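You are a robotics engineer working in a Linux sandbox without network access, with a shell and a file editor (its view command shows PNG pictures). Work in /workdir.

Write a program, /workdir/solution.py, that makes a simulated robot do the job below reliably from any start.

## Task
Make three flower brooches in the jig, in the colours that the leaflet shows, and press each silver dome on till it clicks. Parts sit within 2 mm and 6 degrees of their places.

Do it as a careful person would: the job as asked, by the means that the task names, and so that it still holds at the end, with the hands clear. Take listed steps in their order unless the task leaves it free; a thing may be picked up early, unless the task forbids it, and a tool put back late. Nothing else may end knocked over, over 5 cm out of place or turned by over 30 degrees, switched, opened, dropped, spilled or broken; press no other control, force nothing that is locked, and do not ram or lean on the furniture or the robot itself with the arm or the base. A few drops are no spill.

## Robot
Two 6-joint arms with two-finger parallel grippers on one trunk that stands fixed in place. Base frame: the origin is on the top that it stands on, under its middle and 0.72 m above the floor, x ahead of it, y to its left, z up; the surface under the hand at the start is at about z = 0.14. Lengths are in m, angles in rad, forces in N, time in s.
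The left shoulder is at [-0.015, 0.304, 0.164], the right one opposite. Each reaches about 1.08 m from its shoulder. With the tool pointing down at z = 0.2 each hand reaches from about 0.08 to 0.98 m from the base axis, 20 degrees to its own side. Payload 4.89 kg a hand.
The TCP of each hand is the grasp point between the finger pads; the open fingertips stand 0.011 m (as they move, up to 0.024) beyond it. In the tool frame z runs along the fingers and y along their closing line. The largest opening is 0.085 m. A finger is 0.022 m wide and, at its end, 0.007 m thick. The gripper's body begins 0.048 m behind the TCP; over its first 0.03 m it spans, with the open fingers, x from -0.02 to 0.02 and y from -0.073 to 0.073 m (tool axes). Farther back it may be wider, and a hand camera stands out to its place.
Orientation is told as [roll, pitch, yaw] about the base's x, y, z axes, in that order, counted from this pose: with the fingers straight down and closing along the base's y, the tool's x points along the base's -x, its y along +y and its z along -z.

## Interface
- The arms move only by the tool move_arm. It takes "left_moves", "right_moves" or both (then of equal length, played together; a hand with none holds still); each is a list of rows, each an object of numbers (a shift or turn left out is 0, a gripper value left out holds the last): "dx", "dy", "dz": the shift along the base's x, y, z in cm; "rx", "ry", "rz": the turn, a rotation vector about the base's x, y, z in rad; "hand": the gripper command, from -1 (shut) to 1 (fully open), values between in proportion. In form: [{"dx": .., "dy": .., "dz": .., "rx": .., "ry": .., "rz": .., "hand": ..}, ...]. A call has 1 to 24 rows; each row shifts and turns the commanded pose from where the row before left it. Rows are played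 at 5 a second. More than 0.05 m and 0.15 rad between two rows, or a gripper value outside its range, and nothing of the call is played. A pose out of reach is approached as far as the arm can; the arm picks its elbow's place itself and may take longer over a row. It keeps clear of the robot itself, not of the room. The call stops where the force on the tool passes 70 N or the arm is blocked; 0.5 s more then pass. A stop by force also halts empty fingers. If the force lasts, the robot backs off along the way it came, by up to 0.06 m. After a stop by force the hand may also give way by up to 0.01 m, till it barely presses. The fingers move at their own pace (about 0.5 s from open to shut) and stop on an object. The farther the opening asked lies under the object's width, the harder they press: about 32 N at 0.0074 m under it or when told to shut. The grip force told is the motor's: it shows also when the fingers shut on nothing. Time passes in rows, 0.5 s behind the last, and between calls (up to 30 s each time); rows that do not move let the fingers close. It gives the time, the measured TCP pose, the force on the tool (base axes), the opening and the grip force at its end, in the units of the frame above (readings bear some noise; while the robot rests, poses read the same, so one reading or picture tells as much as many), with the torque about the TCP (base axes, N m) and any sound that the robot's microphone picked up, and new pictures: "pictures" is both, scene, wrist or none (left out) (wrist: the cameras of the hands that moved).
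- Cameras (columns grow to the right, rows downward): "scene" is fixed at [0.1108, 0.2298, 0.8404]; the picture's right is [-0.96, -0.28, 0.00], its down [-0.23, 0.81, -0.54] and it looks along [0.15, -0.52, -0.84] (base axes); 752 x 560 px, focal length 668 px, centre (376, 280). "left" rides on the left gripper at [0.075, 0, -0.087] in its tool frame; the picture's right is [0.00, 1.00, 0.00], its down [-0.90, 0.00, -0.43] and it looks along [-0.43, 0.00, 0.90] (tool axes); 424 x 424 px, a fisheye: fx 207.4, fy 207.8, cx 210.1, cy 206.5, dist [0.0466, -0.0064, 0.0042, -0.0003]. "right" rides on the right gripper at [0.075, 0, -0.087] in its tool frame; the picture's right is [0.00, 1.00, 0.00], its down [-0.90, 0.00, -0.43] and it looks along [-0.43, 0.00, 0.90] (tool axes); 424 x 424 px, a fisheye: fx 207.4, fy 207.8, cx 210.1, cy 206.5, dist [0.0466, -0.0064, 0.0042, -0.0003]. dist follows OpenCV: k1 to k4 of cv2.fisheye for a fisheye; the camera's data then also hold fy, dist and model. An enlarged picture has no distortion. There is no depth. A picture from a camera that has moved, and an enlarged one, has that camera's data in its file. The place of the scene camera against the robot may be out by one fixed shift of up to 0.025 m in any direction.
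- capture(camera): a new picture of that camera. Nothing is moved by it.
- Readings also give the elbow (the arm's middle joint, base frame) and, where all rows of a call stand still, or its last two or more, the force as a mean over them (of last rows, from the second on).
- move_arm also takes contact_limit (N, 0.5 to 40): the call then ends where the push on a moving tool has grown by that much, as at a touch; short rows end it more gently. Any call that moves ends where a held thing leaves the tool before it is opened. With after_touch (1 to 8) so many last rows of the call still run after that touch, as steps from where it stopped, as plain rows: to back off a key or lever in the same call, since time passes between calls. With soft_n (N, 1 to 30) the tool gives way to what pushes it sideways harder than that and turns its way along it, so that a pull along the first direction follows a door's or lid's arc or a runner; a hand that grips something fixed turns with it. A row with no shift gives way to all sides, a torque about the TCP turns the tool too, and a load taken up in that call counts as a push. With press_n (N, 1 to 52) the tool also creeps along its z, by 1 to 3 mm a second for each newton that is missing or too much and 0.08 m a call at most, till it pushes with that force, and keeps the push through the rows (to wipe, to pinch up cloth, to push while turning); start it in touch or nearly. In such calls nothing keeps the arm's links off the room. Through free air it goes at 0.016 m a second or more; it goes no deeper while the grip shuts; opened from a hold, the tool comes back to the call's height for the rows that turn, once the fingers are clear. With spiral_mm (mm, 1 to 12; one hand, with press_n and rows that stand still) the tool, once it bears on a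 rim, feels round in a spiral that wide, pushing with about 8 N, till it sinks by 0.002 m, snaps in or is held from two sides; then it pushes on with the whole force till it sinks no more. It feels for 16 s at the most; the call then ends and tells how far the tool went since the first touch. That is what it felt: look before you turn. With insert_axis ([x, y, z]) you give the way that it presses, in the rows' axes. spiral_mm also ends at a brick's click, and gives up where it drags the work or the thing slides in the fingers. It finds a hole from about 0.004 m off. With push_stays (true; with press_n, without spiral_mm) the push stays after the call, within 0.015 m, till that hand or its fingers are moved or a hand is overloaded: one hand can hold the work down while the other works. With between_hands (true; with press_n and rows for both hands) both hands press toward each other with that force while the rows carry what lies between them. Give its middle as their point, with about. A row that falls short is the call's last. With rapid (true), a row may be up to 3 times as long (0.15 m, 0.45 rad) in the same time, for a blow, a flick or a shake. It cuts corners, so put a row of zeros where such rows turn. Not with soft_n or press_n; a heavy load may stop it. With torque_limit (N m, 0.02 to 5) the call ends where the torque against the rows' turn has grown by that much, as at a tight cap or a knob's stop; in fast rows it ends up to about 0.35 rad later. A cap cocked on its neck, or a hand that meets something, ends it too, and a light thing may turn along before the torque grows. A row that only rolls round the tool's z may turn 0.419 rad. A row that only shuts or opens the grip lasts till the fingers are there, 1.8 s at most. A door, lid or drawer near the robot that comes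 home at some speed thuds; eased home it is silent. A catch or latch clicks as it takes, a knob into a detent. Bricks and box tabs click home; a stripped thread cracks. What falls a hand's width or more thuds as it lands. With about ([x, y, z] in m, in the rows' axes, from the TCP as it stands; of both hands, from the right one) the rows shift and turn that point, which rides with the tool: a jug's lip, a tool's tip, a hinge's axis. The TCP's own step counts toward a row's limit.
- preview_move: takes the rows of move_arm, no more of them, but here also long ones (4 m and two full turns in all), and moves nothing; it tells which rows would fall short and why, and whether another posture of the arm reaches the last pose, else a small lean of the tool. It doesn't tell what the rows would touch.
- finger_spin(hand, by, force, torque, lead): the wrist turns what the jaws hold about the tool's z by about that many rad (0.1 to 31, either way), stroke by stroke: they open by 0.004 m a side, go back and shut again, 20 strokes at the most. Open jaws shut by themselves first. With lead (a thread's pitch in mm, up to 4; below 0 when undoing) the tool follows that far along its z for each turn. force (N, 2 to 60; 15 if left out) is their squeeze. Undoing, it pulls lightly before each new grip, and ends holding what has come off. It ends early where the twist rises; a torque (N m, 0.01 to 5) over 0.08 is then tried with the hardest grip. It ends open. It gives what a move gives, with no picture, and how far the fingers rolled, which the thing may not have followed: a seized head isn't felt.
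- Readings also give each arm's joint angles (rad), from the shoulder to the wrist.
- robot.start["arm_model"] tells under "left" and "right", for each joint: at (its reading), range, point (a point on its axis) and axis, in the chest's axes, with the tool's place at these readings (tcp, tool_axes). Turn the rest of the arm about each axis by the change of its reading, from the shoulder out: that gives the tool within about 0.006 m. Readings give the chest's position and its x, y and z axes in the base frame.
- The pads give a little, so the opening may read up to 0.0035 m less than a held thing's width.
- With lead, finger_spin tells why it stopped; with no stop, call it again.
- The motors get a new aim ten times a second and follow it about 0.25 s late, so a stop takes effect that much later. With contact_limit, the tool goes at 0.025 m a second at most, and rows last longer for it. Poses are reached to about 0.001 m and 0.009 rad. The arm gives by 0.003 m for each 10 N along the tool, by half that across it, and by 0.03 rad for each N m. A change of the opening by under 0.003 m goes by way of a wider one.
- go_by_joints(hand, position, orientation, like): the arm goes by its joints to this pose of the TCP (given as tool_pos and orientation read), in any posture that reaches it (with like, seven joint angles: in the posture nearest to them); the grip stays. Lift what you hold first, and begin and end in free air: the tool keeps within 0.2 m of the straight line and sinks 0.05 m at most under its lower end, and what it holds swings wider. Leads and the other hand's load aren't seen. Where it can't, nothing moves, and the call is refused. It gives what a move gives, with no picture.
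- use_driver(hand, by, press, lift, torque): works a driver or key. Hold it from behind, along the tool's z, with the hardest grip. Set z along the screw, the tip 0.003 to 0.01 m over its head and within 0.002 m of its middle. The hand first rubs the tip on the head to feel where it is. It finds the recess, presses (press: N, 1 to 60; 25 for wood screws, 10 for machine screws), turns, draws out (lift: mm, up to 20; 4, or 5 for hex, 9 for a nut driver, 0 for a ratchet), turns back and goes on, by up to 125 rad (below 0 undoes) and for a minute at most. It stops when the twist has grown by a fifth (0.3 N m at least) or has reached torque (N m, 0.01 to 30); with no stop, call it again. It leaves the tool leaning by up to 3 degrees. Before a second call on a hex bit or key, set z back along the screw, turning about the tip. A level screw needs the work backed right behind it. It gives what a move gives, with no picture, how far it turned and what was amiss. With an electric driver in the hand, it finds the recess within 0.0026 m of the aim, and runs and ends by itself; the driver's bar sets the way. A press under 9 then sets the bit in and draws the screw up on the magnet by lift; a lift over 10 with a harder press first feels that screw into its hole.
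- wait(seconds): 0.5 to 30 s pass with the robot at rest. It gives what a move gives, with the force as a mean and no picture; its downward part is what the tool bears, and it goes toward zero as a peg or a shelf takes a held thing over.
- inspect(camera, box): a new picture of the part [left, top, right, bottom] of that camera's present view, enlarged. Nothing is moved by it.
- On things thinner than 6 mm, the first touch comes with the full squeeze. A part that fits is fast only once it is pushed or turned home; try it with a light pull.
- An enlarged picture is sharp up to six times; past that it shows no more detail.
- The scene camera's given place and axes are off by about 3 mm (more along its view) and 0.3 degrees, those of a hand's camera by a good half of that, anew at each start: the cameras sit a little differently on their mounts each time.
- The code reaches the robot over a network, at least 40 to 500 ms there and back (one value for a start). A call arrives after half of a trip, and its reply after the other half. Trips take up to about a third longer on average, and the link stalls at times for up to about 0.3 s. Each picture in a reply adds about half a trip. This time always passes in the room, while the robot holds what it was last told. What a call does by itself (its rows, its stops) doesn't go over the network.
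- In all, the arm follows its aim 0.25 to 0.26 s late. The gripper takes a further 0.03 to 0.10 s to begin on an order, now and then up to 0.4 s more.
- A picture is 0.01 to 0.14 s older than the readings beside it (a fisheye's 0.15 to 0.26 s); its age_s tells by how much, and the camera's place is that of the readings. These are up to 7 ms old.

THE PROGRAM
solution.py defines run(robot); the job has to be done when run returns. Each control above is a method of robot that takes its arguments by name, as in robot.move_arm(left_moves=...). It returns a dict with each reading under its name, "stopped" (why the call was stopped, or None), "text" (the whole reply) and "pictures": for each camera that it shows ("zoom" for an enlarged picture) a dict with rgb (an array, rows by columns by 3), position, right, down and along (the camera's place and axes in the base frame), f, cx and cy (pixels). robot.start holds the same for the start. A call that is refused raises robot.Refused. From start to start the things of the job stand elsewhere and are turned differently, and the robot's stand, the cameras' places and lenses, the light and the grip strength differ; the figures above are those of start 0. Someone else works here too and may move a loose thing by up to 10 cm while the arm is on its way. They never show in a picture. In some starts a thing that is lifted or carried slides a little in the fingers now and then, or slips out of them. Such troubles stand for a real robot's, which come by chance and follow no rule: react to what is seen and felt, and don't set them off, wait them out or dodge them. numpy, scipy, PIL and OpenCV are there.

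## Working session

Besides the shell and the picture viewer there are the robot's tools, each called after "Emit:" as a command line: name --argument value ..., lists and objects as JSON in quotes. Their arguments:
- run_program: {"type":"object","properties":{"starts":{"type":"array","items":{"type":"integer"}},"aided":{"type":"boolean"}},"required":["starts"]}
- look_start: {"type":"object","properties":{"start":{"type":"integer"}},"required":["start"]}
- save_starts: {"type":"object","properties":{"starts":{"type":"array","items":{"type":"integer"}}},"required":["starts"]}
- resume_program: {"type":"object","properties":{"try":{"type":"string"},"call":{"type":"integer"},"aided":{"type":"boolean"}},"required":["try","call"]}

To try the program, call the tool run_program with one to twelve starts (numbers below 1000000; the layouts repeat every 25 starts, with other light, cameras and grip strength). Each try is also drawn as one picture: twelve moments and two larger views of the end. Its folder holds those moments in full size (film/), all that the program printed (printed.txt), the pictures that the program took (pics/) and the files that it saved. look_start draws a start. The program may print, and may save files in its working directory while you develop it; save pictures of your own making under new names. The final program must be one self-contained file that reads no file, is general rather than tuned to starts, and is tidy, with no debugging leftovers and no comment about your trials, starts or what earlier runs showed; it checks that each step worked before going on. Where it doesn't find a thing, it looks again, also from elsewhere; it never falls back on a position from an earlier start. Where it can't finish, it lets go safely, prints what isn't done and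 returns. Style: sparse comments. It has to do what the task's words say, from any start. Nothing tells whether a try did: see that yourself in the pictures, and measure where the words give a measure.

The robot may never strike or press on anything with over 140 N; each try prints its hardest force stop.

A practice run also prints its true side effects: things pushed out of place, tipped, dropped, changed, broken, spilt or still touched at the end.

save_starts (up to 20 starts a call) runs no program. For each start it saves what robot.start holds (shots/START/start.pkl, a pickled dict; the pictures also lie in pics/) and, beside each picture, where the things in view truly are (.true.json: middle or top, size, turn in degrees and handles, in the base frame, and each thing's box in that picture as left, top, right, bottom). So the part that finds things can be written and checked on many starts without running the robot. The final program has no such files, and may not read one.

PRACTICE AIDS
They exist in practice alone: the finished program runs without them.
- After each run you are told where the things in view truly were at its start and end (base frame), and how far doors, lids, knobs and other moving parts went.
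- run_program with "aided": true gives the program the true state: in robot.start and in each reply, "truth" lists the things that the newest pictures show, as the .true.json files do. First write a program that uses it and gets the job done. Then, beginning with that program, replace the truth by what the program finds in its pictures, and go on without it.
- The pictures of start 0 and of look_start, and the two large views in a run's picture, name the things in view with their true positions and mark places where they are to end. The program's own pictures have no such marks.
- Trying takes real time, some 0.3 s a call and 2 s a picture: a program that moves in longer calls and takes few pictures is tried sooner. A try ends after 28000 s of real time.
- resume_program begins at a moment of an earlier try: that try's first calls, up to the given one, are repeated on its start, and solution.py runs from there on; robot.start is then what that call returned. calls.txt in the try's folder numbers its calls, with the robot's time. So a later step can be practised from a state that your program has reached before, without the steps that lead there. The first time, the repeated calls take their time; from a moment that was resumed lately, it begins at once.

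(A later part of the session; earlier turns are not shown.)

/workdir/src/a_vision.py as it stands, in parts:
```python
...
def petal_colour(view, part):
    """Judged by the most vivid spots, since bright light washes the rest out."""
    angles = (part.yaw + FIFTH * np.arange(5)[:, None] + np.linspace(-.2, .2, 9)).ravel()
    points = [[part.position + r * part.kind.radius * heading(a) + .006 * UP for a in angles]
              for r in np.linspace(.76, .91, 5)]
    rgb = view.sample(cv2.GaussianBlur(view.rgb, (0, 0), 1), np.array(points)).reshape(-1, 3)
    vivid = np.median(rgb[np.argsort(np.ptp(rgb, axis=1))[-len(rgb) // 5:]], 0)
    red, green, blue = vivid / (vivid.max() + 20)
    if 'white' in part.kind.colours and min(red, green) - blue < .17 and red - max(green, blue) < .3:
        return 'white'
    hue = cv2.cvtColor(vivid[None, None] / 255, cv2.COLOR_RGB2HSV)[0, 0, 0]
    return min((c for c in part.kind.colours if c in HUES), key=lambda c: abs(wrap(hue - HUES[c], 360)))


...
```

```bash
cd /workdir && sed -n 1,420p src/b_job.py
```

```text
DOWN = np.diag([-1., 1., -1.])
UPRIGHT_REACH = .268      # nearer to its base than this, the arm has to lean the hand
CARRY = .055              # clears the posts and domes in the jig
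CELL = .002
MAP = lattice(.6, CELL) + [.3, -.25, 0]
TILES = ((.43, -.25), (.43, .02), (.16, 0), (.16, -.27), (.17, -.55), (.43, -.52))
MORE_TILES = ((.08, -.1), (.3, -.4), (.32, -.65), (.5, -.4), (.5, -.12), (.32, .1), (.3, -.14))
HAND = np.vstack([[(x, y, z) for x in (-.02, .02) for y in (-.068, .068) for z in (-.048, -.078)],
                  [(.098, y, -.087) for y in (-.02, .02)]] + [arc(.04, z, count=12)[:, :3] for z in (-.09, -.13)])


class Lost(Exception):
    """The part is no longer between the fingers."""


class Blocked(Exception):
    """The hand met something in what should have been free air."""


def frame(yaw, pitch=0., roll=0.):
    return Rotation.from_euler('xyz', [roll, pitch, yaw]).as_matrix() @ DOWN


def tip_length(opening):
    """How far the fingertips stand beyond the TCP; they swing on arcs."""
    return math.sqrt(.05715 ** 2 - (opening / 2 - .006) ** 2) - .033


def cell_of(points):
    index = np.round((np.asarray(points)[..., :2] - MAP[0, 0, :2]) / CELL).astype(int)
    return tuple(np.moveaxis(np.clip(index, 0, len(MAP) - 1), -1, 0))


@dataclass
class Grasp:
    position: np.ndarray
    yaw: float
    pitch: float
    width: float

    def raised(self, height):
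        """A leaning hand rises outward, where it has room."""
        return self.position + height * (UP + .85 * math.tan(self.pitch) * heading(self.yaw))


@dataclass
class Hold:
    part: Part
    grasp: Grasp
    offset: np.ndarray    # of the part, in the tool's frame
    turn: float           # of the part against the tool
    width: float


def grasp_on(part, yaw, pitch=0., inset=0.):
    """An upright hand takes a flower along a petal, a leaning one across the two widest petals."""
    kind, ahead, side = part.kind, heading(yaw), heading(yaw + PI / 2)
    centre, width = part.position + kind.tips * UP + inset * ahead, kind.width
    if kind.petal:
        petals = np.array([kind.petal[0] * heading(part.yaw + i * FIFTH) for i in range(5)])
        left, right = petals[np.argmax(petals @ side)], petals[np.argmin(petals @ side)]
        width = (left - right) @ side + 2 * kind.petal[1]
        centre = centre + ((left + right) / 2 if pitch else side * ((left + right) @ side) / 2)
    if pitch:
        centre = centre + .004 * math.tan(PI / 4 - pitch) * ahead
    lowest_corner = [-.011 if pitch else 0, 0, tip_length(width)]
    return Grasp(centre - frame(yaw, pitch) @ lowest_corner, yaw, pitch, width)


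class Arm:
    def __init__(self, robot):
        self.robot, self.reply = robot, robot.start
        chest = np.array(robot.start['chest axes']).T
        first_joint = robot.start['chest position'] + chest @ robot.start['arm_model']['right']['point'][0]
        self.base = first_joint * [1, 1, 0]
        self.lens = robot.start['pictures']['right']
        self.mount = self.axes.T @ (self.lens['position'] - self.position)
        self.mount_axes = self.axes.T @ np.array([self.lens[name] for name in ('right', 'down', 'along')]).T
        self.fix = np.zeros(6)
        self.hold = None
        self.clicked = False

    @property
    def position(self):
        return np.array(self.reply['right_tool_pos'])

    @property
    def yaw(self):
        return self.reply['right_orientation'][2]

    @property
    def pitch(self):
        return self.reply['right_orientation'][1]

    @property
    def axes(self):
        return frame(*self.reply['right_orientation'][::-1])

    @property
    def opening(self):
        return self.reply['right_grip_width']

    @property
    def load(self):
        """Where the underside of the held part is."""
        return self.position + self.axes @ self.hold.offset

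    def bearing(self, point):
        return math.atan2(point[1] - self.base[1], point[0] - self.base[0])

    def play(self, **arguments):
        """Play rows and tell whether they were stopped short."""
        self.reply = self.robot.move_arm(**arguments)
        self.clicked |= 'snap' in self.reply['text']
        if self.hold and self.opening < self.hold.width - .003:
            self.hold = None
            raise Lost
        if 'passed its limit' in (self.reply['stopped'] or ''):
            raise Blocked('the hand met something')
        return self.reply['stopped']

    def park_left(self):
        shift = 100 * (np.array([.4, .45, .32]) - self.reply['left_tool_pos'])
        count = math.ceil(np.linalg.norm(shift) / 4)
        self.play(left_moves=[dict(zip(('dx', 'dy', 'dz'), (shift / count).tolist()))] * count)

    def rows(self, poses):
        rows, (position, axes) = [], (self.position, self.axes)
        for next_position, next_axes in poses:
            change = [*(100 * (next_position - position)), *Rotation.from_matrix(next_axes @ axes.T).as_rotvec()]
            rows.append(dict(zip(('dx', 'dy', 'dz', 'rx', 'ry', 'rz'), map(float, change))))
            position, axes = next_position, next_axes
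        return rows

    def path(self, goal, yaw, pitch, step):
        """A straight line, bent round the arm's base and turning within the wrist's range."""
        ends = [[*point, self.bearing(point) + wrap(turn - self.bearing(point) + .4) - .4, lean,
                 min(apart(point, self.base), .3)]
                for point, turn, lean in ((self.position, self.yaw, self.pitch), (goal, yaw, pitch))]
        way = np.linspace(*ends, 100)
        outward = (way[:, :3] - self.base) * [1, 1, 0]
        way[:, :3] += outward * np.maximum(way[:, 5] / np.linalg.norm(outward, axis=1) - 1, 0)[:, None]
        change = np.diff(way, axis=0)
        effort = np.maximum(np.linalg.norm(change[:, :3], axis=1) / step, np.hypot(*change[:, 3:5].T) / .125)
        effort = np.append(0, np.cumsum(effort + 1e-9))
        marks = np.linspace(0, effort[-1], math.ceil(effort[-1]) + 1)[1:]
        way = np.column_stack([np.interp(marks, effort, column) for column in way.T])
        return [(row[:3], frame(*row[3:5])) for row in way]

    def go(self, goal, yaw=None, pitch=0., step=.04, **limits):
        """Move the TCP; False if it met something on the way."""
        yaw = self.yaw if yaw is None else yaw
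        for _ in range(8):
            rows = self.rows(self.path(np.array(goal, float), yaw, pitch, step))
            stopped = self.play(right_moves=rows[:24], **limits)
            if stopped and 'left the tool' not in stopped:
                return False
            if not stopped and len(rows) <= 24:
                break
        return True

    def settle(self, goal, yaw, pitch=0., within=.0005, **limits):
        for _ in range(5):
            if apart(goal, self.position) < within and abs(goal[2] - self.position[2]) < .0007:
                break
            if not self.go(goal, yaw, pitch, **limits):
                return False
        return True

    def shift(self, height, step=.02, **limits):
        """Move straight up or down; False if it met something."""
        count = max(1, math.ceil(abs(height) / step))
        return not any(self.play(right_moves=[dict(dz=100 * height / count)] * min(24, count - i), **limits)
                       for i in range(0, count, 24))

    def rise(self, height):
        if self.position[2] < height - .005:
            here = Grasp(self.position, self.yaw, self.pitch if self.pitch > .1 else 0., 0.)
            lift, cramped = height - self.position[2], apart(self.position, self.base) < UPRIGHT_REACH
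            self.go(here.raised(lift) if cramped else self.position + lift * UP, here.yaw, here.pitch, step=.02)

    def grip(self, opening):
        self.play(right_moves=[dict(hand=float(np.clip(opening / .0425 - 1, -1, 1)))])

    def let_go(self, gap=.008):
        self.hold = None
        self.grip(self.opening + gap)

    def reaches(self, grasp):
        poses = [(grasp.raised(height), frame(grasp.yaw, grasp.pitch)) for height in (.06, .04, .02, .01, 0)]
        way = self.path(poses[0][0], grasp.yaw, grasp.pitch, .2)
        rows = self.rows(way[-2::-3][::-1] + poses)
        return 'fall short' not in self.robot.preview_move(right_moves=rows)['text']

    def look_at(self, points):
        """An enlarged picture of the part of the fisheye's view that holds these points."""
        local = (points - self.position - self.axes @ self.mount) @ self.axes @ self.mount_axes
        off_axis = np.hypot(local[:, 0], local[:, 1]) + 1e-9
        angle = np.arctan2(off_axis, local[:, 2])
        radius = angle * np.polyval([*self.lens['dist'][::-1], 1], angle ** 2)
        pixels = self.lens['f'] * local[:, :2] * (radius / off_axis)[:, None] + [self.lens['cx'], self.lens['cy']]
        size = np.array(self.lens['rgb'].shape[1::-1])
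        low = np.clip(pixels.min(0), 0, size - 24)
        high = np.clip(pixels.max(0), low + 24, size)
        reply = self.robot.inspect(camera='right', box=[int(v) for v in (*low, *high)])
        return View(reply['pictures']['zoom'], self.fix)

    def look(self, centre, radius):
        return self.look_at(arc(radius, 0, count=16)[:, :3] + centre)


class Bench:
    """What the hand camera has shown of the table, the jig and the loose parts."""

    def __init__(self, arm):
        self.arm = arm
        self.parts = []
        self.table = np.zeros(MAP.shape[:2], bool)
        self.blue = np.zeros(MAP.shape[:2], bool)
        self.space = None
        self.jig, self.jig_yaw = None, 0.

    def pocket(self, index):
        return self.jig + turned(POCKETS[index], self.jig_yaw)

    def from_jig(self, points):
        local = turned(points - self.jig, -self.jig_yaw)[..., :2]
        return np.linalg.norm(np.maximum(np.abs(local) - JIG_HALF, 0), axis=-1)

    def survey(self, tiles, height=.27):
        for x, y in tiles:
            self.scan(np.array([x, y, 0]), height)

    def scan(self, centre, height):
        """Look down on a patch of the table and enlarge whatever might be a part."""
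        arm = self.arm
        arm.rise(.14)
        stand = centre + [.075, 0, height]
        stand += heading(arm.bearing(stand)) * max(0, (.19 if height > .25 else .25) - apart(stand, arm.base))
        arm.go(stand, 0.)
        half = .5 * (height + .09)
        view = arm.look(centre, half)
        plain = self.map_table(view)
        for guess in candidates(view, centre, half + .02):
            if self.jig is not None and self.from_jig(guess) < .002:
                guess = guess + (view.eye - guess) * JIG_TOP / view.eye[2]
                if min(apart(guess, self.pocket(i)) for i in range(3)) < .012:
                    continue
            elif plain[cell_of(guess + arc(.036, 0)[:, :3])].mean() < .3:
                continue
            if all(apart(guess, part.position) > part.kind.radius + .004 for part in self.parts):
                self.identify(guess, half / 3)

    def map_table(self, view):
        """Add the wide plain areas that join up with the known table."""
        colours = view.sample(tint(cv2.GaussianBlur(view.rgb, (0, 0), 1.3)), MAP)
        steepness = np.sqrt(sum((g * g).sum(2) for g in gradients(colours)))
        plain = (steepness < .044) & view.covers(MAP)
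        labels, count = ndimage.label(ndimage.binary_erosion(plain, iterations=2))
        shared = np.bincount(labels[self.table if self.table.any() else plain], minlength=count + 1)
        shared[0] = 0
        joined = shared > (400 if self.table.any() else shared.max() - 1)
        self.table |= ndimage.binary_dilation(joined[labels], iterations=2)
        top = tint(view.sample(view.rgb, MAP + JIG_TOP * UP))
        self.blue |= (top[..., 2] < -.25) & (top[..., 1] < 0) & view.covers(MAP + JIG_TOP * UP)
        return plain

    def identify(self, guess, radius):
        view = self.arm.look(guess + .008 * UP, radius)
        part = max((fit_part(view, kind, guess, .006) for kind in KINDS), key=lambda p: p.score)
        if part.seen:
            self.parts.append(part)
            self.table |= apart(MAP, part.position) < part.kind.radius + .012

    def forget(self, part):
        self.parts = [other for other in self.parts if other is not part]

    def find_jig(self):
        """Find the jig as a blue oblong, and use it to calibrate the hand camera."""
        arm = self.arm
        blue = ndimage.binary_opening(self.blue, iterations=2).astype(np.uint8)
        boxes = [cv2.minAreaRect(c) for c in cv2.findContours(blue, cv2.RETR_EXTERNAL, cv2.CHAIN_APPROX_NONE)[0]]
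        boxes = [(math.dist(np.sort(box[1]) * CELL, 2 * JIG_HALF), box) for box in boxes]
        for misfit, ((column, row), sides, angle) in sorted(boxes)[:3]:
            centre = MAP[round(row), round(column)]
            if misfit > .08 or centre[0] > .5:
                continue
            yaw = -math.radians(angle) + (PI / 2 if sides[0] < sides[1] else 0)
            arm.go(centre + [.04, 0, .15], 0.)
            views = [arm.look(centre + JIG_TOP * UP, .125)]
            position, yaw, score = fit_jig(views[0], centre, yaw + np.add.outer([0, PI], np.arange(-5, 6) * .015).ravel(), .016)
            if score < .45:
                continue
            for turn, height in ((1.3, .1), (2.4, .12), (-1.3, .1), (0, .075)):
                arm.go(position + .04 * heading(turn) + height * UP, turn)
                views.append(arm.look(position + JIG_TOP * UP, .115))
            fix, position, yaw, score = calibrate(views, position, yaw)
            if score > .55:
                arm.fix, self.jig, self.jig_yaw = fix, position, yaw
                self.table |= (self.from_jig(MAP) < .014) | (apart(MAP, arm.base) < .11)
                self.parts = [part for part in self.parts if self.from_jig(part.position) > 0]
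                return True
        return False

    def measure_space(self):
        """Map the distance to the nearest place that is not known to be table, and so may be tall."""
        table = ndimage.binary_closing(self.table, iterations=2)
        self.space = CELL * (ndimage.distance_transform_edt(table) - ndimage.distance_transform_edt(~table))

    def room(self, points, ignore=None):
        """Distance to the nearest loose part or the jig."""
        gaps = [apart(points, part.position) - part.kind.radius for part in self.parts if part is not ignore]
        on_jig = ignore is not None and ignore.position[2] > 0
        return np.min(gaps + [self.from_jig(points) + on_jig], 0)

    def crowding(self, grasp, part):
        """A cost for how near the fingers and the hand come to other things."""
        axes, reach = frame(grasp.yaw, grasp.pitch), grasp.width / 2 + .02
        fingers = [(x, s * reach, tip_length(grasp.width)) for x in (-.011, 0, .011) for s in (-1, 1)]
        fingers, hand = (grasp.position + points @ axes.T for points in (np.array(fingers), HAND))
        return (150 * max(0, .01 - self.room(fingers, part).min())
                + 30 * max(0, .005 - self.space[cell_of(fingers)].min())
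                + 8000 * max(0, .003 - self.space[cell_of(hand[hand[:, 2] < .16])].min()) ** 2)

    def grasps(self, part):
        """Ways to take a part, best first: upright where the arm reaches, else leaning in."""
        self.measure_space()
        distance, bearing = apart(part.position, self.arm.base), self.arm.bearing(part.position)
        options = []
        for pitch in np.radians([0, 15, 25, 35, 45, 52]):
            yaws = bearing + np.radians(np.arange(-110, 111, 10))
            if part.kind.petal:
                yaws = part.yaw + (0 if pitch else PI / 2) + np.arange(10) * FIFTH / 2
            insets = (-.002, .004, .01) if pitch and part.kind is BACK else (0.,)
            for yaw in yaws:
                swing = wrap(yaw - bearing - (.3 if pitch else 0))
                wrist = abs(distance + .245 * math.sin(pitch) * np.exp(1j * swing))
                if wrist < UPRIGHT_REACH or abs(swing) > 2:
                    continue
                setbacks = sum(abs(wrap(yaw - tried.yaw)) + 2 * abs(pitch - tried.pitch) < .45
                               for tried in part.failed)
                for inset in insets:
                    cost = 3 * pitch + (.3 + pitch) * abs(swing) + 40 * (inset - insets[0]) + setbacks
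                    options.append((cost + self.crowding(grasp_on(part, yaw, pitch, inset), part), yaw, pitch, inset))
        return [option[1:] for option in sorted(options)]

    def open_spot(self, near, room, pitch=0.):
        """A place in an upright hand's reach with this much bare room, and the yaw for a hand leaning over it."""
        self.measure_space()
        spots = MAP[::5, ::5].reshape(-1, 3)
        yaws = np.arctan2(*(spots - self.arm.base).T[1::-1]) + (.3 if pitch else 0)
        wrists = spots[:, :2] + .34 * math.sin(pitch) * np.column_stack([np.cos(yaws), np.sin(yaws)])
        cost = (apart(spots, near) + 10 * np.maximum(room - self.room(spots), 0)
                + 4 * np.maximum(.12 - self.space[cell_of(spots)], 0)
                + 10 * np.maximum(-self.space[cell_of(wrists)], 0)
                + 50 * np.maximum(np.abs(apart(spots, self.arm.base) - .39) - .1, 0))
        return spots[cost.argmin()], yaws[cost.argmin()]


class Job:
    def __init__(self, robot):
        self.arm = Arm(robot)
        self.bench = Bench(self.arm)
        self.design = None
        self.layers, self.clicks, self.askew = [0] * 3, [False] * 3, [[]] * 3

    def prepare(self):
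        self.arm.park_left()
        self.arm.rise(.28)
        self.bench.survey(TILES)
        if not self.bench.find_jig():
            self.bench.survey(MORE_TILES)
            if not self.bench.find_jig():
                raise Unfinished('the jig was not found')
        self.design = self.read_leaflet()

    def read_leaflet(self):
        arm = self.arm
        for ahead, aside in ((.42, -.05), (.44, -.16), (.42, .08), (.38, -.3), (.38, .22)):
            arm.go([ahead, self.bench.jig[1] + aside, .2], 0., -.75)
            wide = arm.look(arm.position + [.16, 0, -.14], .2)
            for corners in panels(wide):
                middle = corners.mean(0)
                around = middle + .7 * np.ptp(corners, axis=0).max() * arc(1, 0)[:, :2]
                close = arm.look_at(wide.eye + .3 * wide.rays(around))
                for score, flowers in (read_panel(close, c) for c in panels(close)):
                    if score > .6 and len({part.colour for pair in flowers for part in pair.values()}) == 6:
                        return flowers
        raise Unfinished('the leaflet could not be read')

    def wanted(self, kind, index):
        """Colour and yaw that the leaflet shows for a flower."""
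        shown = self.design[index].get(kind)
        return (shown.colour, shown.yaw + self.bench.jig_yaw) if shown else ('', 0.)

    def locate(self, kind, index):
        colour = self.wanted(kind, index)[0]
        for tile in (*MORE_TILES, *TILES, None):
            known = [part for part in self.bench.parts if part.kind is kind and part.colour == colour]
            if known:
                return min(known, key=lambda part: apart(part.position, self.bench.pocket(index)))
            if tile:
                self.bench.survey([tile])
        raise Unfinished(f'no {colour} {kind.name} was found'.replace('  ', ' '))

    def search_round(self, place):
        self.arm.grip(.06)
        self.bench.scan(place * [1, 1, 0], .2)

    def pick_up(self, part):
        """Take a part after a close look; False if it has to be tried again."""
        arm, bench = self.arm, self.bench
        way = next((way for way in bench.grasps(part)[:40] if arm.reaches(grasp_on(part, *way))), None)
        if way is None:
            bench.forget(part)
            return False
        grasp = grasp_on(part, *way)
        hemmed_in = bench.space[cell_of(part.position)] < .11
```

```bash
cd /workdir && sed -n 421,1000p src/b_job.py
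```

```text
        arm.grip(grasp.width + .016)
        arm.go(grasp.raised(.13 if hemmed_in else .06), grasp.yaw, grasp.pitch)
        if hemmed_in and not arm.go(grasp.raised(.06), grasp.yaw, grasp.pitch, step=.004, contact_limit=5):
            part.failed.append(grasp)
            arm.rise(.16)
            return False
        sight = fit_part(arm.look(part.position, .045), part.kind, part.position, .012)
        if not sight.seen:
            bench.forget(part)
            arm.rise(.16)
            self.search_round(part.position)
            return False
        turn = wrap(sight.yaw - part.yaw, FIFTH) if part.kind.petal else 0.
        changed = apart(sight.position, part.position) > .007 or abs(turn) > .1 or sight.colour != part.colour
        part.position, part.yaw, part.colour = sight.position, sight.yaw, sight.colour
        grasp = grasp_on(part, way[0] + turn, *way[1:])
        if changed or not self.seize(part, grasp):
            part.failed += [] if changed else [grasp]
            arm.rise(.16 if hemmed_in else .09)
            return False
        bench.forget(part)
        arm.go(grasp.raised(CARRY - part.position[2]), grasp.yaw, grasp.pitch, step=.02)
        if hemmed_in and not grasp.pitch:
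            arm.go(bench.open_spot(part.position, 0)[0] + arm.position[2] * UP, grasp.yaw, step=.03)
        return True

    def seize(self, part, grasp):
        """Lower the open fingers round a part, shut them and see how it lies between them."""
        arm, pose = self.arm, (grasp.yaw, grasp.pitch)
        if not all(arm.go(grasp.raised(height), *pose, step=.004, contact_limit=5) for height in (.03, .003)):
            return False
        arm.settle(grasp.position, *pose, within=.0009, contact_limit=6)
        arm.grip(grasp.width - .009)
        if abs(arm.opening - grasp.width) > .003:
            arm.grip(grasp.width + .016)
            return False
        sight = fit_part(arm.look(part.position + .008 * UP, part.kind.radius + .016), part.kind, part.position, .003)
        if sight.score < .5:
            sight = part
        offset = arm.axes.T @ (sight.position - arm.position)
        if not part.kind.petal:
            offset[1] = 0
        arm.hold = Hold(part, grasp, offset, sight.yaw - arm.yaw, arm.opening)
        return True

    def set_down(self):
        """Put the held part on a bare place, where an upright hand can take it."""
        arm, hold = self.arm, self.arm.hold
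        pitch = hold.grasp.pitch
        spot, yaw = self.bench.open_spot(arm.load, .07, pitch)
        goal = spot - frame(yaw, pitch) @ hold.offset
        arm.go(goal + CARRY * UP, yaw, pitch, step=.03)
        arm.go(goal + .012 * UP, yaw, pitch, step=.006, contact_limit=4)
        arm.shift(goal[2] - .003 - arm.position[2], step=.0015, contact_limit=3)
        self.bench.parts.append(Part(hold.part.kind, arm.load * [1, 1, 0], arm.yaw + hold.turn, 1, hold.part.colour))
        arm.let_go(.012)
        arm.rise(goal[2] + .06)

    def sight_jig(self, view):
        position, yaw, score = fit_jig(view, self.bench.jig, [self.bench.jig_yaw], .003)
        return position - self.bench.jig if score > .4 else np.zeros(3)

    def track(self, view):
        """Allow for a part that has slid down in the fingers; a back is too well hidden by them."""
        arm, hold = self.arm, self.arm.hold
        if hold.part.kind is not BACK:
            sight = fit_part(view, hold.part.kind, arm.load - .001 * UP, .005, np.array([arm.axes[:, 1], UP]))
            if sight.score > .42:
                hold.offset, hold.turn = arm.axes.T @ (sight.position - arm.position), sight.yaw - arm.yaw

    def fit(self, index):
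        """Lower the held part into its pocket or onto its post; False if it would not go."""
        arm, hold, kind = self.arm, self.arm.hold, self.arm.hold.part.kind
        target, square = self.bench.pocket(index), wrap(self.bench.jig_yaw, PI)

        def pose(height):
            yaw = square + (wrap(self.wanted(kind, index)[1] - hold.turn - square, FIFTH) if kind.petal else 0)
            return target + height * UP - frame(yaw) @ hold.offset, yaw

        def lower(height, force=6):
            return arm.shift(height - arm.load[2], step=.001, contact_limit=force)

        arm.go(*pose(CARRY), step=.03)
        arm.go(*pose(kind.entry + .009))
        view = arm.look(arm.load - .012 * heading(arm.yaw), .05)
        target = target + self.sight_jig(view)
        self.track(view)
        arm.go(*pose(kind.entry + .002), step=.001, contact_limit=4)
        arm.clicked = False
        for attempt in range(5):
            height = arm.load[2] + (.0015 if attempt else 0)
            arm.settle(*pose(height), within=.0005, contact_limit=4)
            if lower(min(height, kind.entry) - .004) or arm.load[2] < kind.entry - .0025:
                break
            if attempt == 3 and kind is not BACK:
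                arm.play(right_moves=[{}] * 2, press_n=6, spiral_mm=3)
        if kind is DOME:
            for force in (13, 25):
                if not arm.clicked and arm.load[2] < kind.entry:
                    lower(kind.seat - .008, force)
            self.clicks[index] = arm.clicked
        else:
            lower(kind.seat - .003)
        if arm.load[2] > kind.entry - .0015:
            arm.rise(pose(CARRY)[0][2])
            return False
        arm.shift(.002 if kind is DOME else .0005)
        if kind is not DOME:
            arm.settle(*pose(arm.load[2]), within=.0008, contact_limit=4)
        arm.let_go()
        return True

    def press(self, index):
        """Press a dome home with the shut fingertips."""
        arm, pocket = self.arm, self.bench.pocket(index)
        arm.grip(0)
        arm.go(pocket + (.058 + tip_length(0)) * UP)
        arm.settle(pocket + (.054 + tip_length(0)) * UP, arm.yaw, contact_limit=4)
        arm.clicked = False
        arm.shift(-.018, step=.001, contact_limit=25)
        self.clicks[index] = arm.clicked
        arm.rise(.1)

    def examine(self, index):
        """Look at a pocket from above; the view and the pocket's middle in it."""
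        arm, pocket, square = self.arm, self.bench.pocket(index), wrap(self.bench.jig_yaw, PI)
        arm.rise(.09)
        arm.go(pocket + .03 * heading(square) + .1 * UP, square)
        view = arm.look(pocket + .025 * UP, .045)
        return view, pocket + self.sight_jig(view)

    def pinch_post(self, pocket):
        """Stand a cocked back upright by pinching its post from two sides; False if there is no post."""
        arm, square = self.arm, wrap(self.bench.jig_yaw, PI)
        height = BACK.seat + BACK.tips + .007 + tip_length(BACK.width)
        for yaw in (square + PI / 2, square):
            arm.grip(.04)
            arm.go(pocket + (height + .03) * UP, yaw)
            if not arm.go(pocket + height * UP, yaw, step=.003, contact_limit=4):
                return False
            arm.settle(pocket + height * UP, yaw, within=.0004, contact_limit=4)
            arm.grip(0)
            found = abs(arm.opening - BACK.width) < .003
            arm.grip(.025)
            arm.rise(height + .03)
            if not found:
                return False
        return True

    def straighten(self, part, error):
        arm = self.arm
        yaw = wrap(part.yaw + PI / 2 - error / 2, FIFTH / 2) + error / 2
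        grasp = grasp_on(part, yaw)
        arm.grip(grasp.width + .012)
        arm.go(grasp.raised(.04), yaw)
        if self.seize(part, grasp):
            arm.go(part.position - frame(yaw - error) @ arm.hold.offset, yaw - error)
            arm.let_go()

    def sits(self, kind, index):
        """Whether a part is in its brooch; on the way, set right what is cocked, askew or loose."""
        for _ in range(4):
            view, pocket = self.examine(index)
            part = fit_part(view, kind, pocket + kind.seat * UP, .004)
            there = part.seen and apart(part.position, pocket) < .0025 and part.colour == self.wanted(kind, index)[0]
            if kind is BACK:
                if there and part.score > .56:
                    return True
                if not self.pinch_post(pocket):
                    return False
                continue
            if not there:
                return False
            flowers = [fit_part(view, flower, pocket + flower.seat * UP, .003)
                       for flower in (LARGE, SMALL) if flower.seat <= kind.seat]
            errors = [(flower, wrap(flower.yaw - self.wanted(flower.kind, index)[1], FIFTH)) for flower in flowers]
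            self.askew[index] = [(flower, error) for flower, error in errors if abs(error) > math.radians(3.5)]
            if self.askew[index]:
                self.straighten(*self.askew[index][0])
            elif kind is DOME and not self.clicks[index]:
                self.press(index)
            else:
                break
        return there

    def add(self, kind, index):
        arm, pocket = self.arm, self.bench.pocket(index)
        for _ in range(14):
            try:
                if not self.pick_up(self.locate(kind, index)):
                    continue
                if arm.hold.grasp.pitch:
                    self.set_down()
                    continue
                if not self.fit(index):
                    self.set_down()
                    if kind is not BACK:
                        self.sits(KINDS[KINDS.index(kind) - 1], index)
                    continue
            except Lost:
                place = arm.position
                arm.let_go(.02)
                if apart(place, pocket) > .03:
                    self.search_round(place)
                    continue
            except Blocked:
                self.withdraw()
                continue
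            if self.sits(kind, index):
                return
            self.search_round(pocket)
        raise Unfinished(f'its {kind.name} could not be fitted')

    def assemble(self):
        for layer, kind in enumerate(KINDS):
            for index in range(3):
                if self.layers[index] == layer:
                    try:
                        self.add(kind, index)
                        self.layers[index] += 1
                    except Unfinished as reason:
                        print(f'Brooch {index + 1} is not done: {reason}.')
        for index in range(3):
            if self.layers[index] == len(KINDS):
                if not self.sits(DOME, index) or not self.clicks[index]:
                    print(f'Brooch {index + 1} is not done: its dome did not click home.')
                elif self.askew[index]:
                    print(f'Brooch {index + 1} is not done: a flower is askew.')

    def withdraw(self):
        if self.arm.hold:
            self.arm.rise(self.arm.position[2] + CARRY - self.arm.load[2])
            self.set_down()
        self.arm.rise(.22)


def run(robot):
    job = Job(robot)
    try:
        job.prepare()
        job.assemble()
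    except (Unfinished, Lost, Blocked, robot.Refused) as reason:
        print(f'The brooches are not done: {reason}.')
    job.withdraw()
```

```bash
cd /workdir && cat src/dev.py build.sh ev.sh
```

```text
# ---------------- development shim ----------------
import builtins, pickle, time, traceback, sys
_LOG=[]; _J=[None]
def log(*a):
    t=_J[0].arm.reply.get('t',0) if _J[0] else 0
    with open('out.txt','a') as f: builtins.print('%6.1f c%d'%(t,_Proxy.n),*a,file=f)
def mm(x): return np.round(np.asarray(x,float)*1000,1).tolist()
class _Proxy:
    n=0; pics=0
    def __init__(s,r): s._r=r; s.start=r.start; s.Refused=r.Refused
    def __getattr__(s,name):
        def f(**k):
            r=getattr(s._r,name)(**k); _Proxy.n+=1
            if name=='inspect':
                a=_J[0].arm; _Proxy.pics+=1; fr=sys._getframe(2); fr=fr.f_back if fr.f_code.co_name=='look' else fr
                r['pictures']['zoom']['id']=_Proxy.pics-1
                _LOG.append(dict(n=_Proxy.n,tag=fr.f_code.co_name,pos=a.position,ori=a.reply['right_orientation'],w=a.opening,fix=a.fix.copy(),fits=[],truth=r.get('truth')))
            elif name=='preview_move':
                if 'fall short' in r['text']: log('    preview',r['text'][:100].replace('\n',' '))
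            else:
                with open('moves.txt','a') as g: builtins.print(_Proxy.n,sys._getframe(2).f_code.co_name,sys._getframe(3).f_code.co_name,len(k.get('right_moves',[])),mm(r['right_tool_pos']),r['right_orientation'],r['right_ft_force'],r['right_grip_width'],(r['stopped'] or '')[:150],file=g)
                ex=[l[:260] for l in r['text'].split('\n') if not l.startswith(('left','right_','right joints','chest','t:','head','The '))]
                ex=[l for l in ex if 'changed by as much' not in l]
                if r['stopped'] or [l for l in ex if l and 'stops so far' not in l] or 'heard' in r['text'] or 'out of reach' in r['text'] or 'spiral_mm' in k: log('    !',sys._getframe(2).f_code.co_name,mm(r['right_tool_pos']),r['right_ft_force'],r['right_grip_width'],ex)
            return r
        return f
_fit=fit_part
def fit_part(view,kind,guess,reach,axes=LEVEL):
    p=_fit(view,kind,guess,reach,axes); who=sys._getframe(1).f_code.co_name; i=view.picture.get('id')
    if i is not None:
        _LOG[i]['fits'].append((kind.name,np.array(guess),p.position.copy(),p.yaw,p.score,p.colour))
        if who!='<genexpr>' : log('  fit',who,'#%d'%i,kind.name,p.colour,'s%.2f'%p.score,'at',mm(p.position),'d',mm(p.position-guess),'yaw %.1f'%math.degrees(wrap(p.yaw+PI/2,FIFTH)) if kind.petal else '')
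    return p
def _trace(cls,name,show=lambda s,*a:'',after=lambda s,r:r):
    f=getattr(cls,name)
    def g(s,*a,**k):
        log('>',name,show(s,*a))
        try: r=f(s,*a,**k)
        except (Lost,Blocked) as e: log('<',name,type(e).__name__.upper(),mm(_J[0].arm.position)); raise
        t=after(s,r)
        if t is not None: log('<',name,t)
        pickle.dump(_LOG,open('log.pkl','wb'))
        return r
    setattr(cls,name,g)
_id=Bench.identify
def _identify(s,guess,*a):
    n=len(s.parts); r=_id(s,guess,*a); F=_LOG[-1]['fits']
    log('  id #%d'%(len(_LOG)-1),mm(guess[:2]),[round(f[4],2) for f in F],'->',*([s.parts[-1].kind.name,s.parts[-1].colour] if len(s.parts)>n else [])); return r
Bench.identify=_identify
_sj=Job.sight_jig
def _sight(s,v):
    r=_sj(s,v); log('  jig',mm(r[:2]),'s%.2f'%fit_jig(v,s.bench.jig,[s.bench.jig_yaw],.003)[2]); return r
Job.sight_jig=_sight
_trace(Bench,'scan',lambda s,c,h:(mm(c[:2]),h))
_trace(Bench,'find_jig',after=lambda s,r:(r,mm(s.jig) if r else '',round(s.jig_yaw,4),mm(s.arm.fix),sorted((p.kind.name[0]+p.colour[:1]) for p in s.parts)))
_trace(Job,'read_leaflet',after=lambda s,r:[(p.colour,round(math.degrees(wrap(p.yaw+PI/2,FIFTH)),1),round(p.score,2)) for d in r for p in d.values()])
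_trace(Job,'add',lambda s,k,i:'===== %s %d'%(k.name,i))
_trace(Job,'pick_up',lambda s,p:(p.kind.name,p.colour,mm(p.position),'d%.3f'%apart(p.position,s.arm.base)),lambda s,r:None if r else 'FAIL')
_trace(Job,'seize',lambda s,p,g:(round(math.degrees(g.yaw)),round(math.degrees(g.pitch)),mm(g.position),'crowd %.2f'%s.bench.crowding(g,p)),lambda s,r:(r,mm(s.arm.position),s.arm.opening,mm(s.arm.hold.offset) if r else ''))
_trace(Job,'set_down'); _trace(Job,'press'); _trace(Job,'pinch_post'); _trace(Job,'straighten',lambda s,p,e:math.degrees(e))
_trace(Job,'fit',after=lambda s,r:None if r else 'FAIL'); _trace(Job,'sits',after=lambda s,r:None if r else 'FAIL')
_lg=Arm.let_go
def _let(s,*a):
    if s.hold: log('  let go at',mm(s.load),s.reply['right_ft_force'])
    _lg(s,*a)
Arm.let_go=_let
_init=Job.__init__
def _i(s,r): _init(s,r); _J[0]=s
Job.__init__=_i
_run=run
def run(robot):
    t0=time.process_time()
    try: _run(_Proxy(robot))
    except Exception: log(traceback.format_exc()); print(traceback.format_exc()[-700:])
    pickle.dump(_LOG,open('log.pkl','wb')); b=_J[0].bench
    cv2.imwrite('map.png',np.dstack([b.blue,b.table,0*b.table]).astype(np.uint8)*200)
    print('calls',_Proxy.n,'pics',_Proxy.pics,'cpu',round(time.process_time()-t0),'layers',_J[0].layers)
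#!/bin/bash
cd /workdir
if [ "$1" = clean ]; then cat src/a_vision.py src/b_job.py > solution.py
else cat src/a_vision.py src/b_job.py src/dev.py > solution.py; [ -n "$1" ] && cat "$1" >> solution.py; fi
python -c "import solution"
#!/bin/bash
for d in runs/$1*; do echo "== $d"; awk '/=====/{cur=$(NF-2)" "$(NF-1)" "$NF} /> find_jig/{f=1} f&&/FAIL|LOST|leant|not done|BLOCKED|> pinch|> press|> straighten|> scan|Traceback|spiral|since the first/{ $2="";print "  ["cur"]",$0}' $d/out.txt | cut -c1-130 | sed 's/===== //' | head -${2:-14}; done
```

```bash
cd /workdir && sed -i 's/red - max(green, blue) < .3:/red - max(green, blue) < .35:/' src/a_vision.py && ./build.sh && grep -n "< .35" solution.py
```

```text
237:    if 'white' in part.kind.colours and min(red, green) - blue < .17 and red - max(green, blue) < .35:
```

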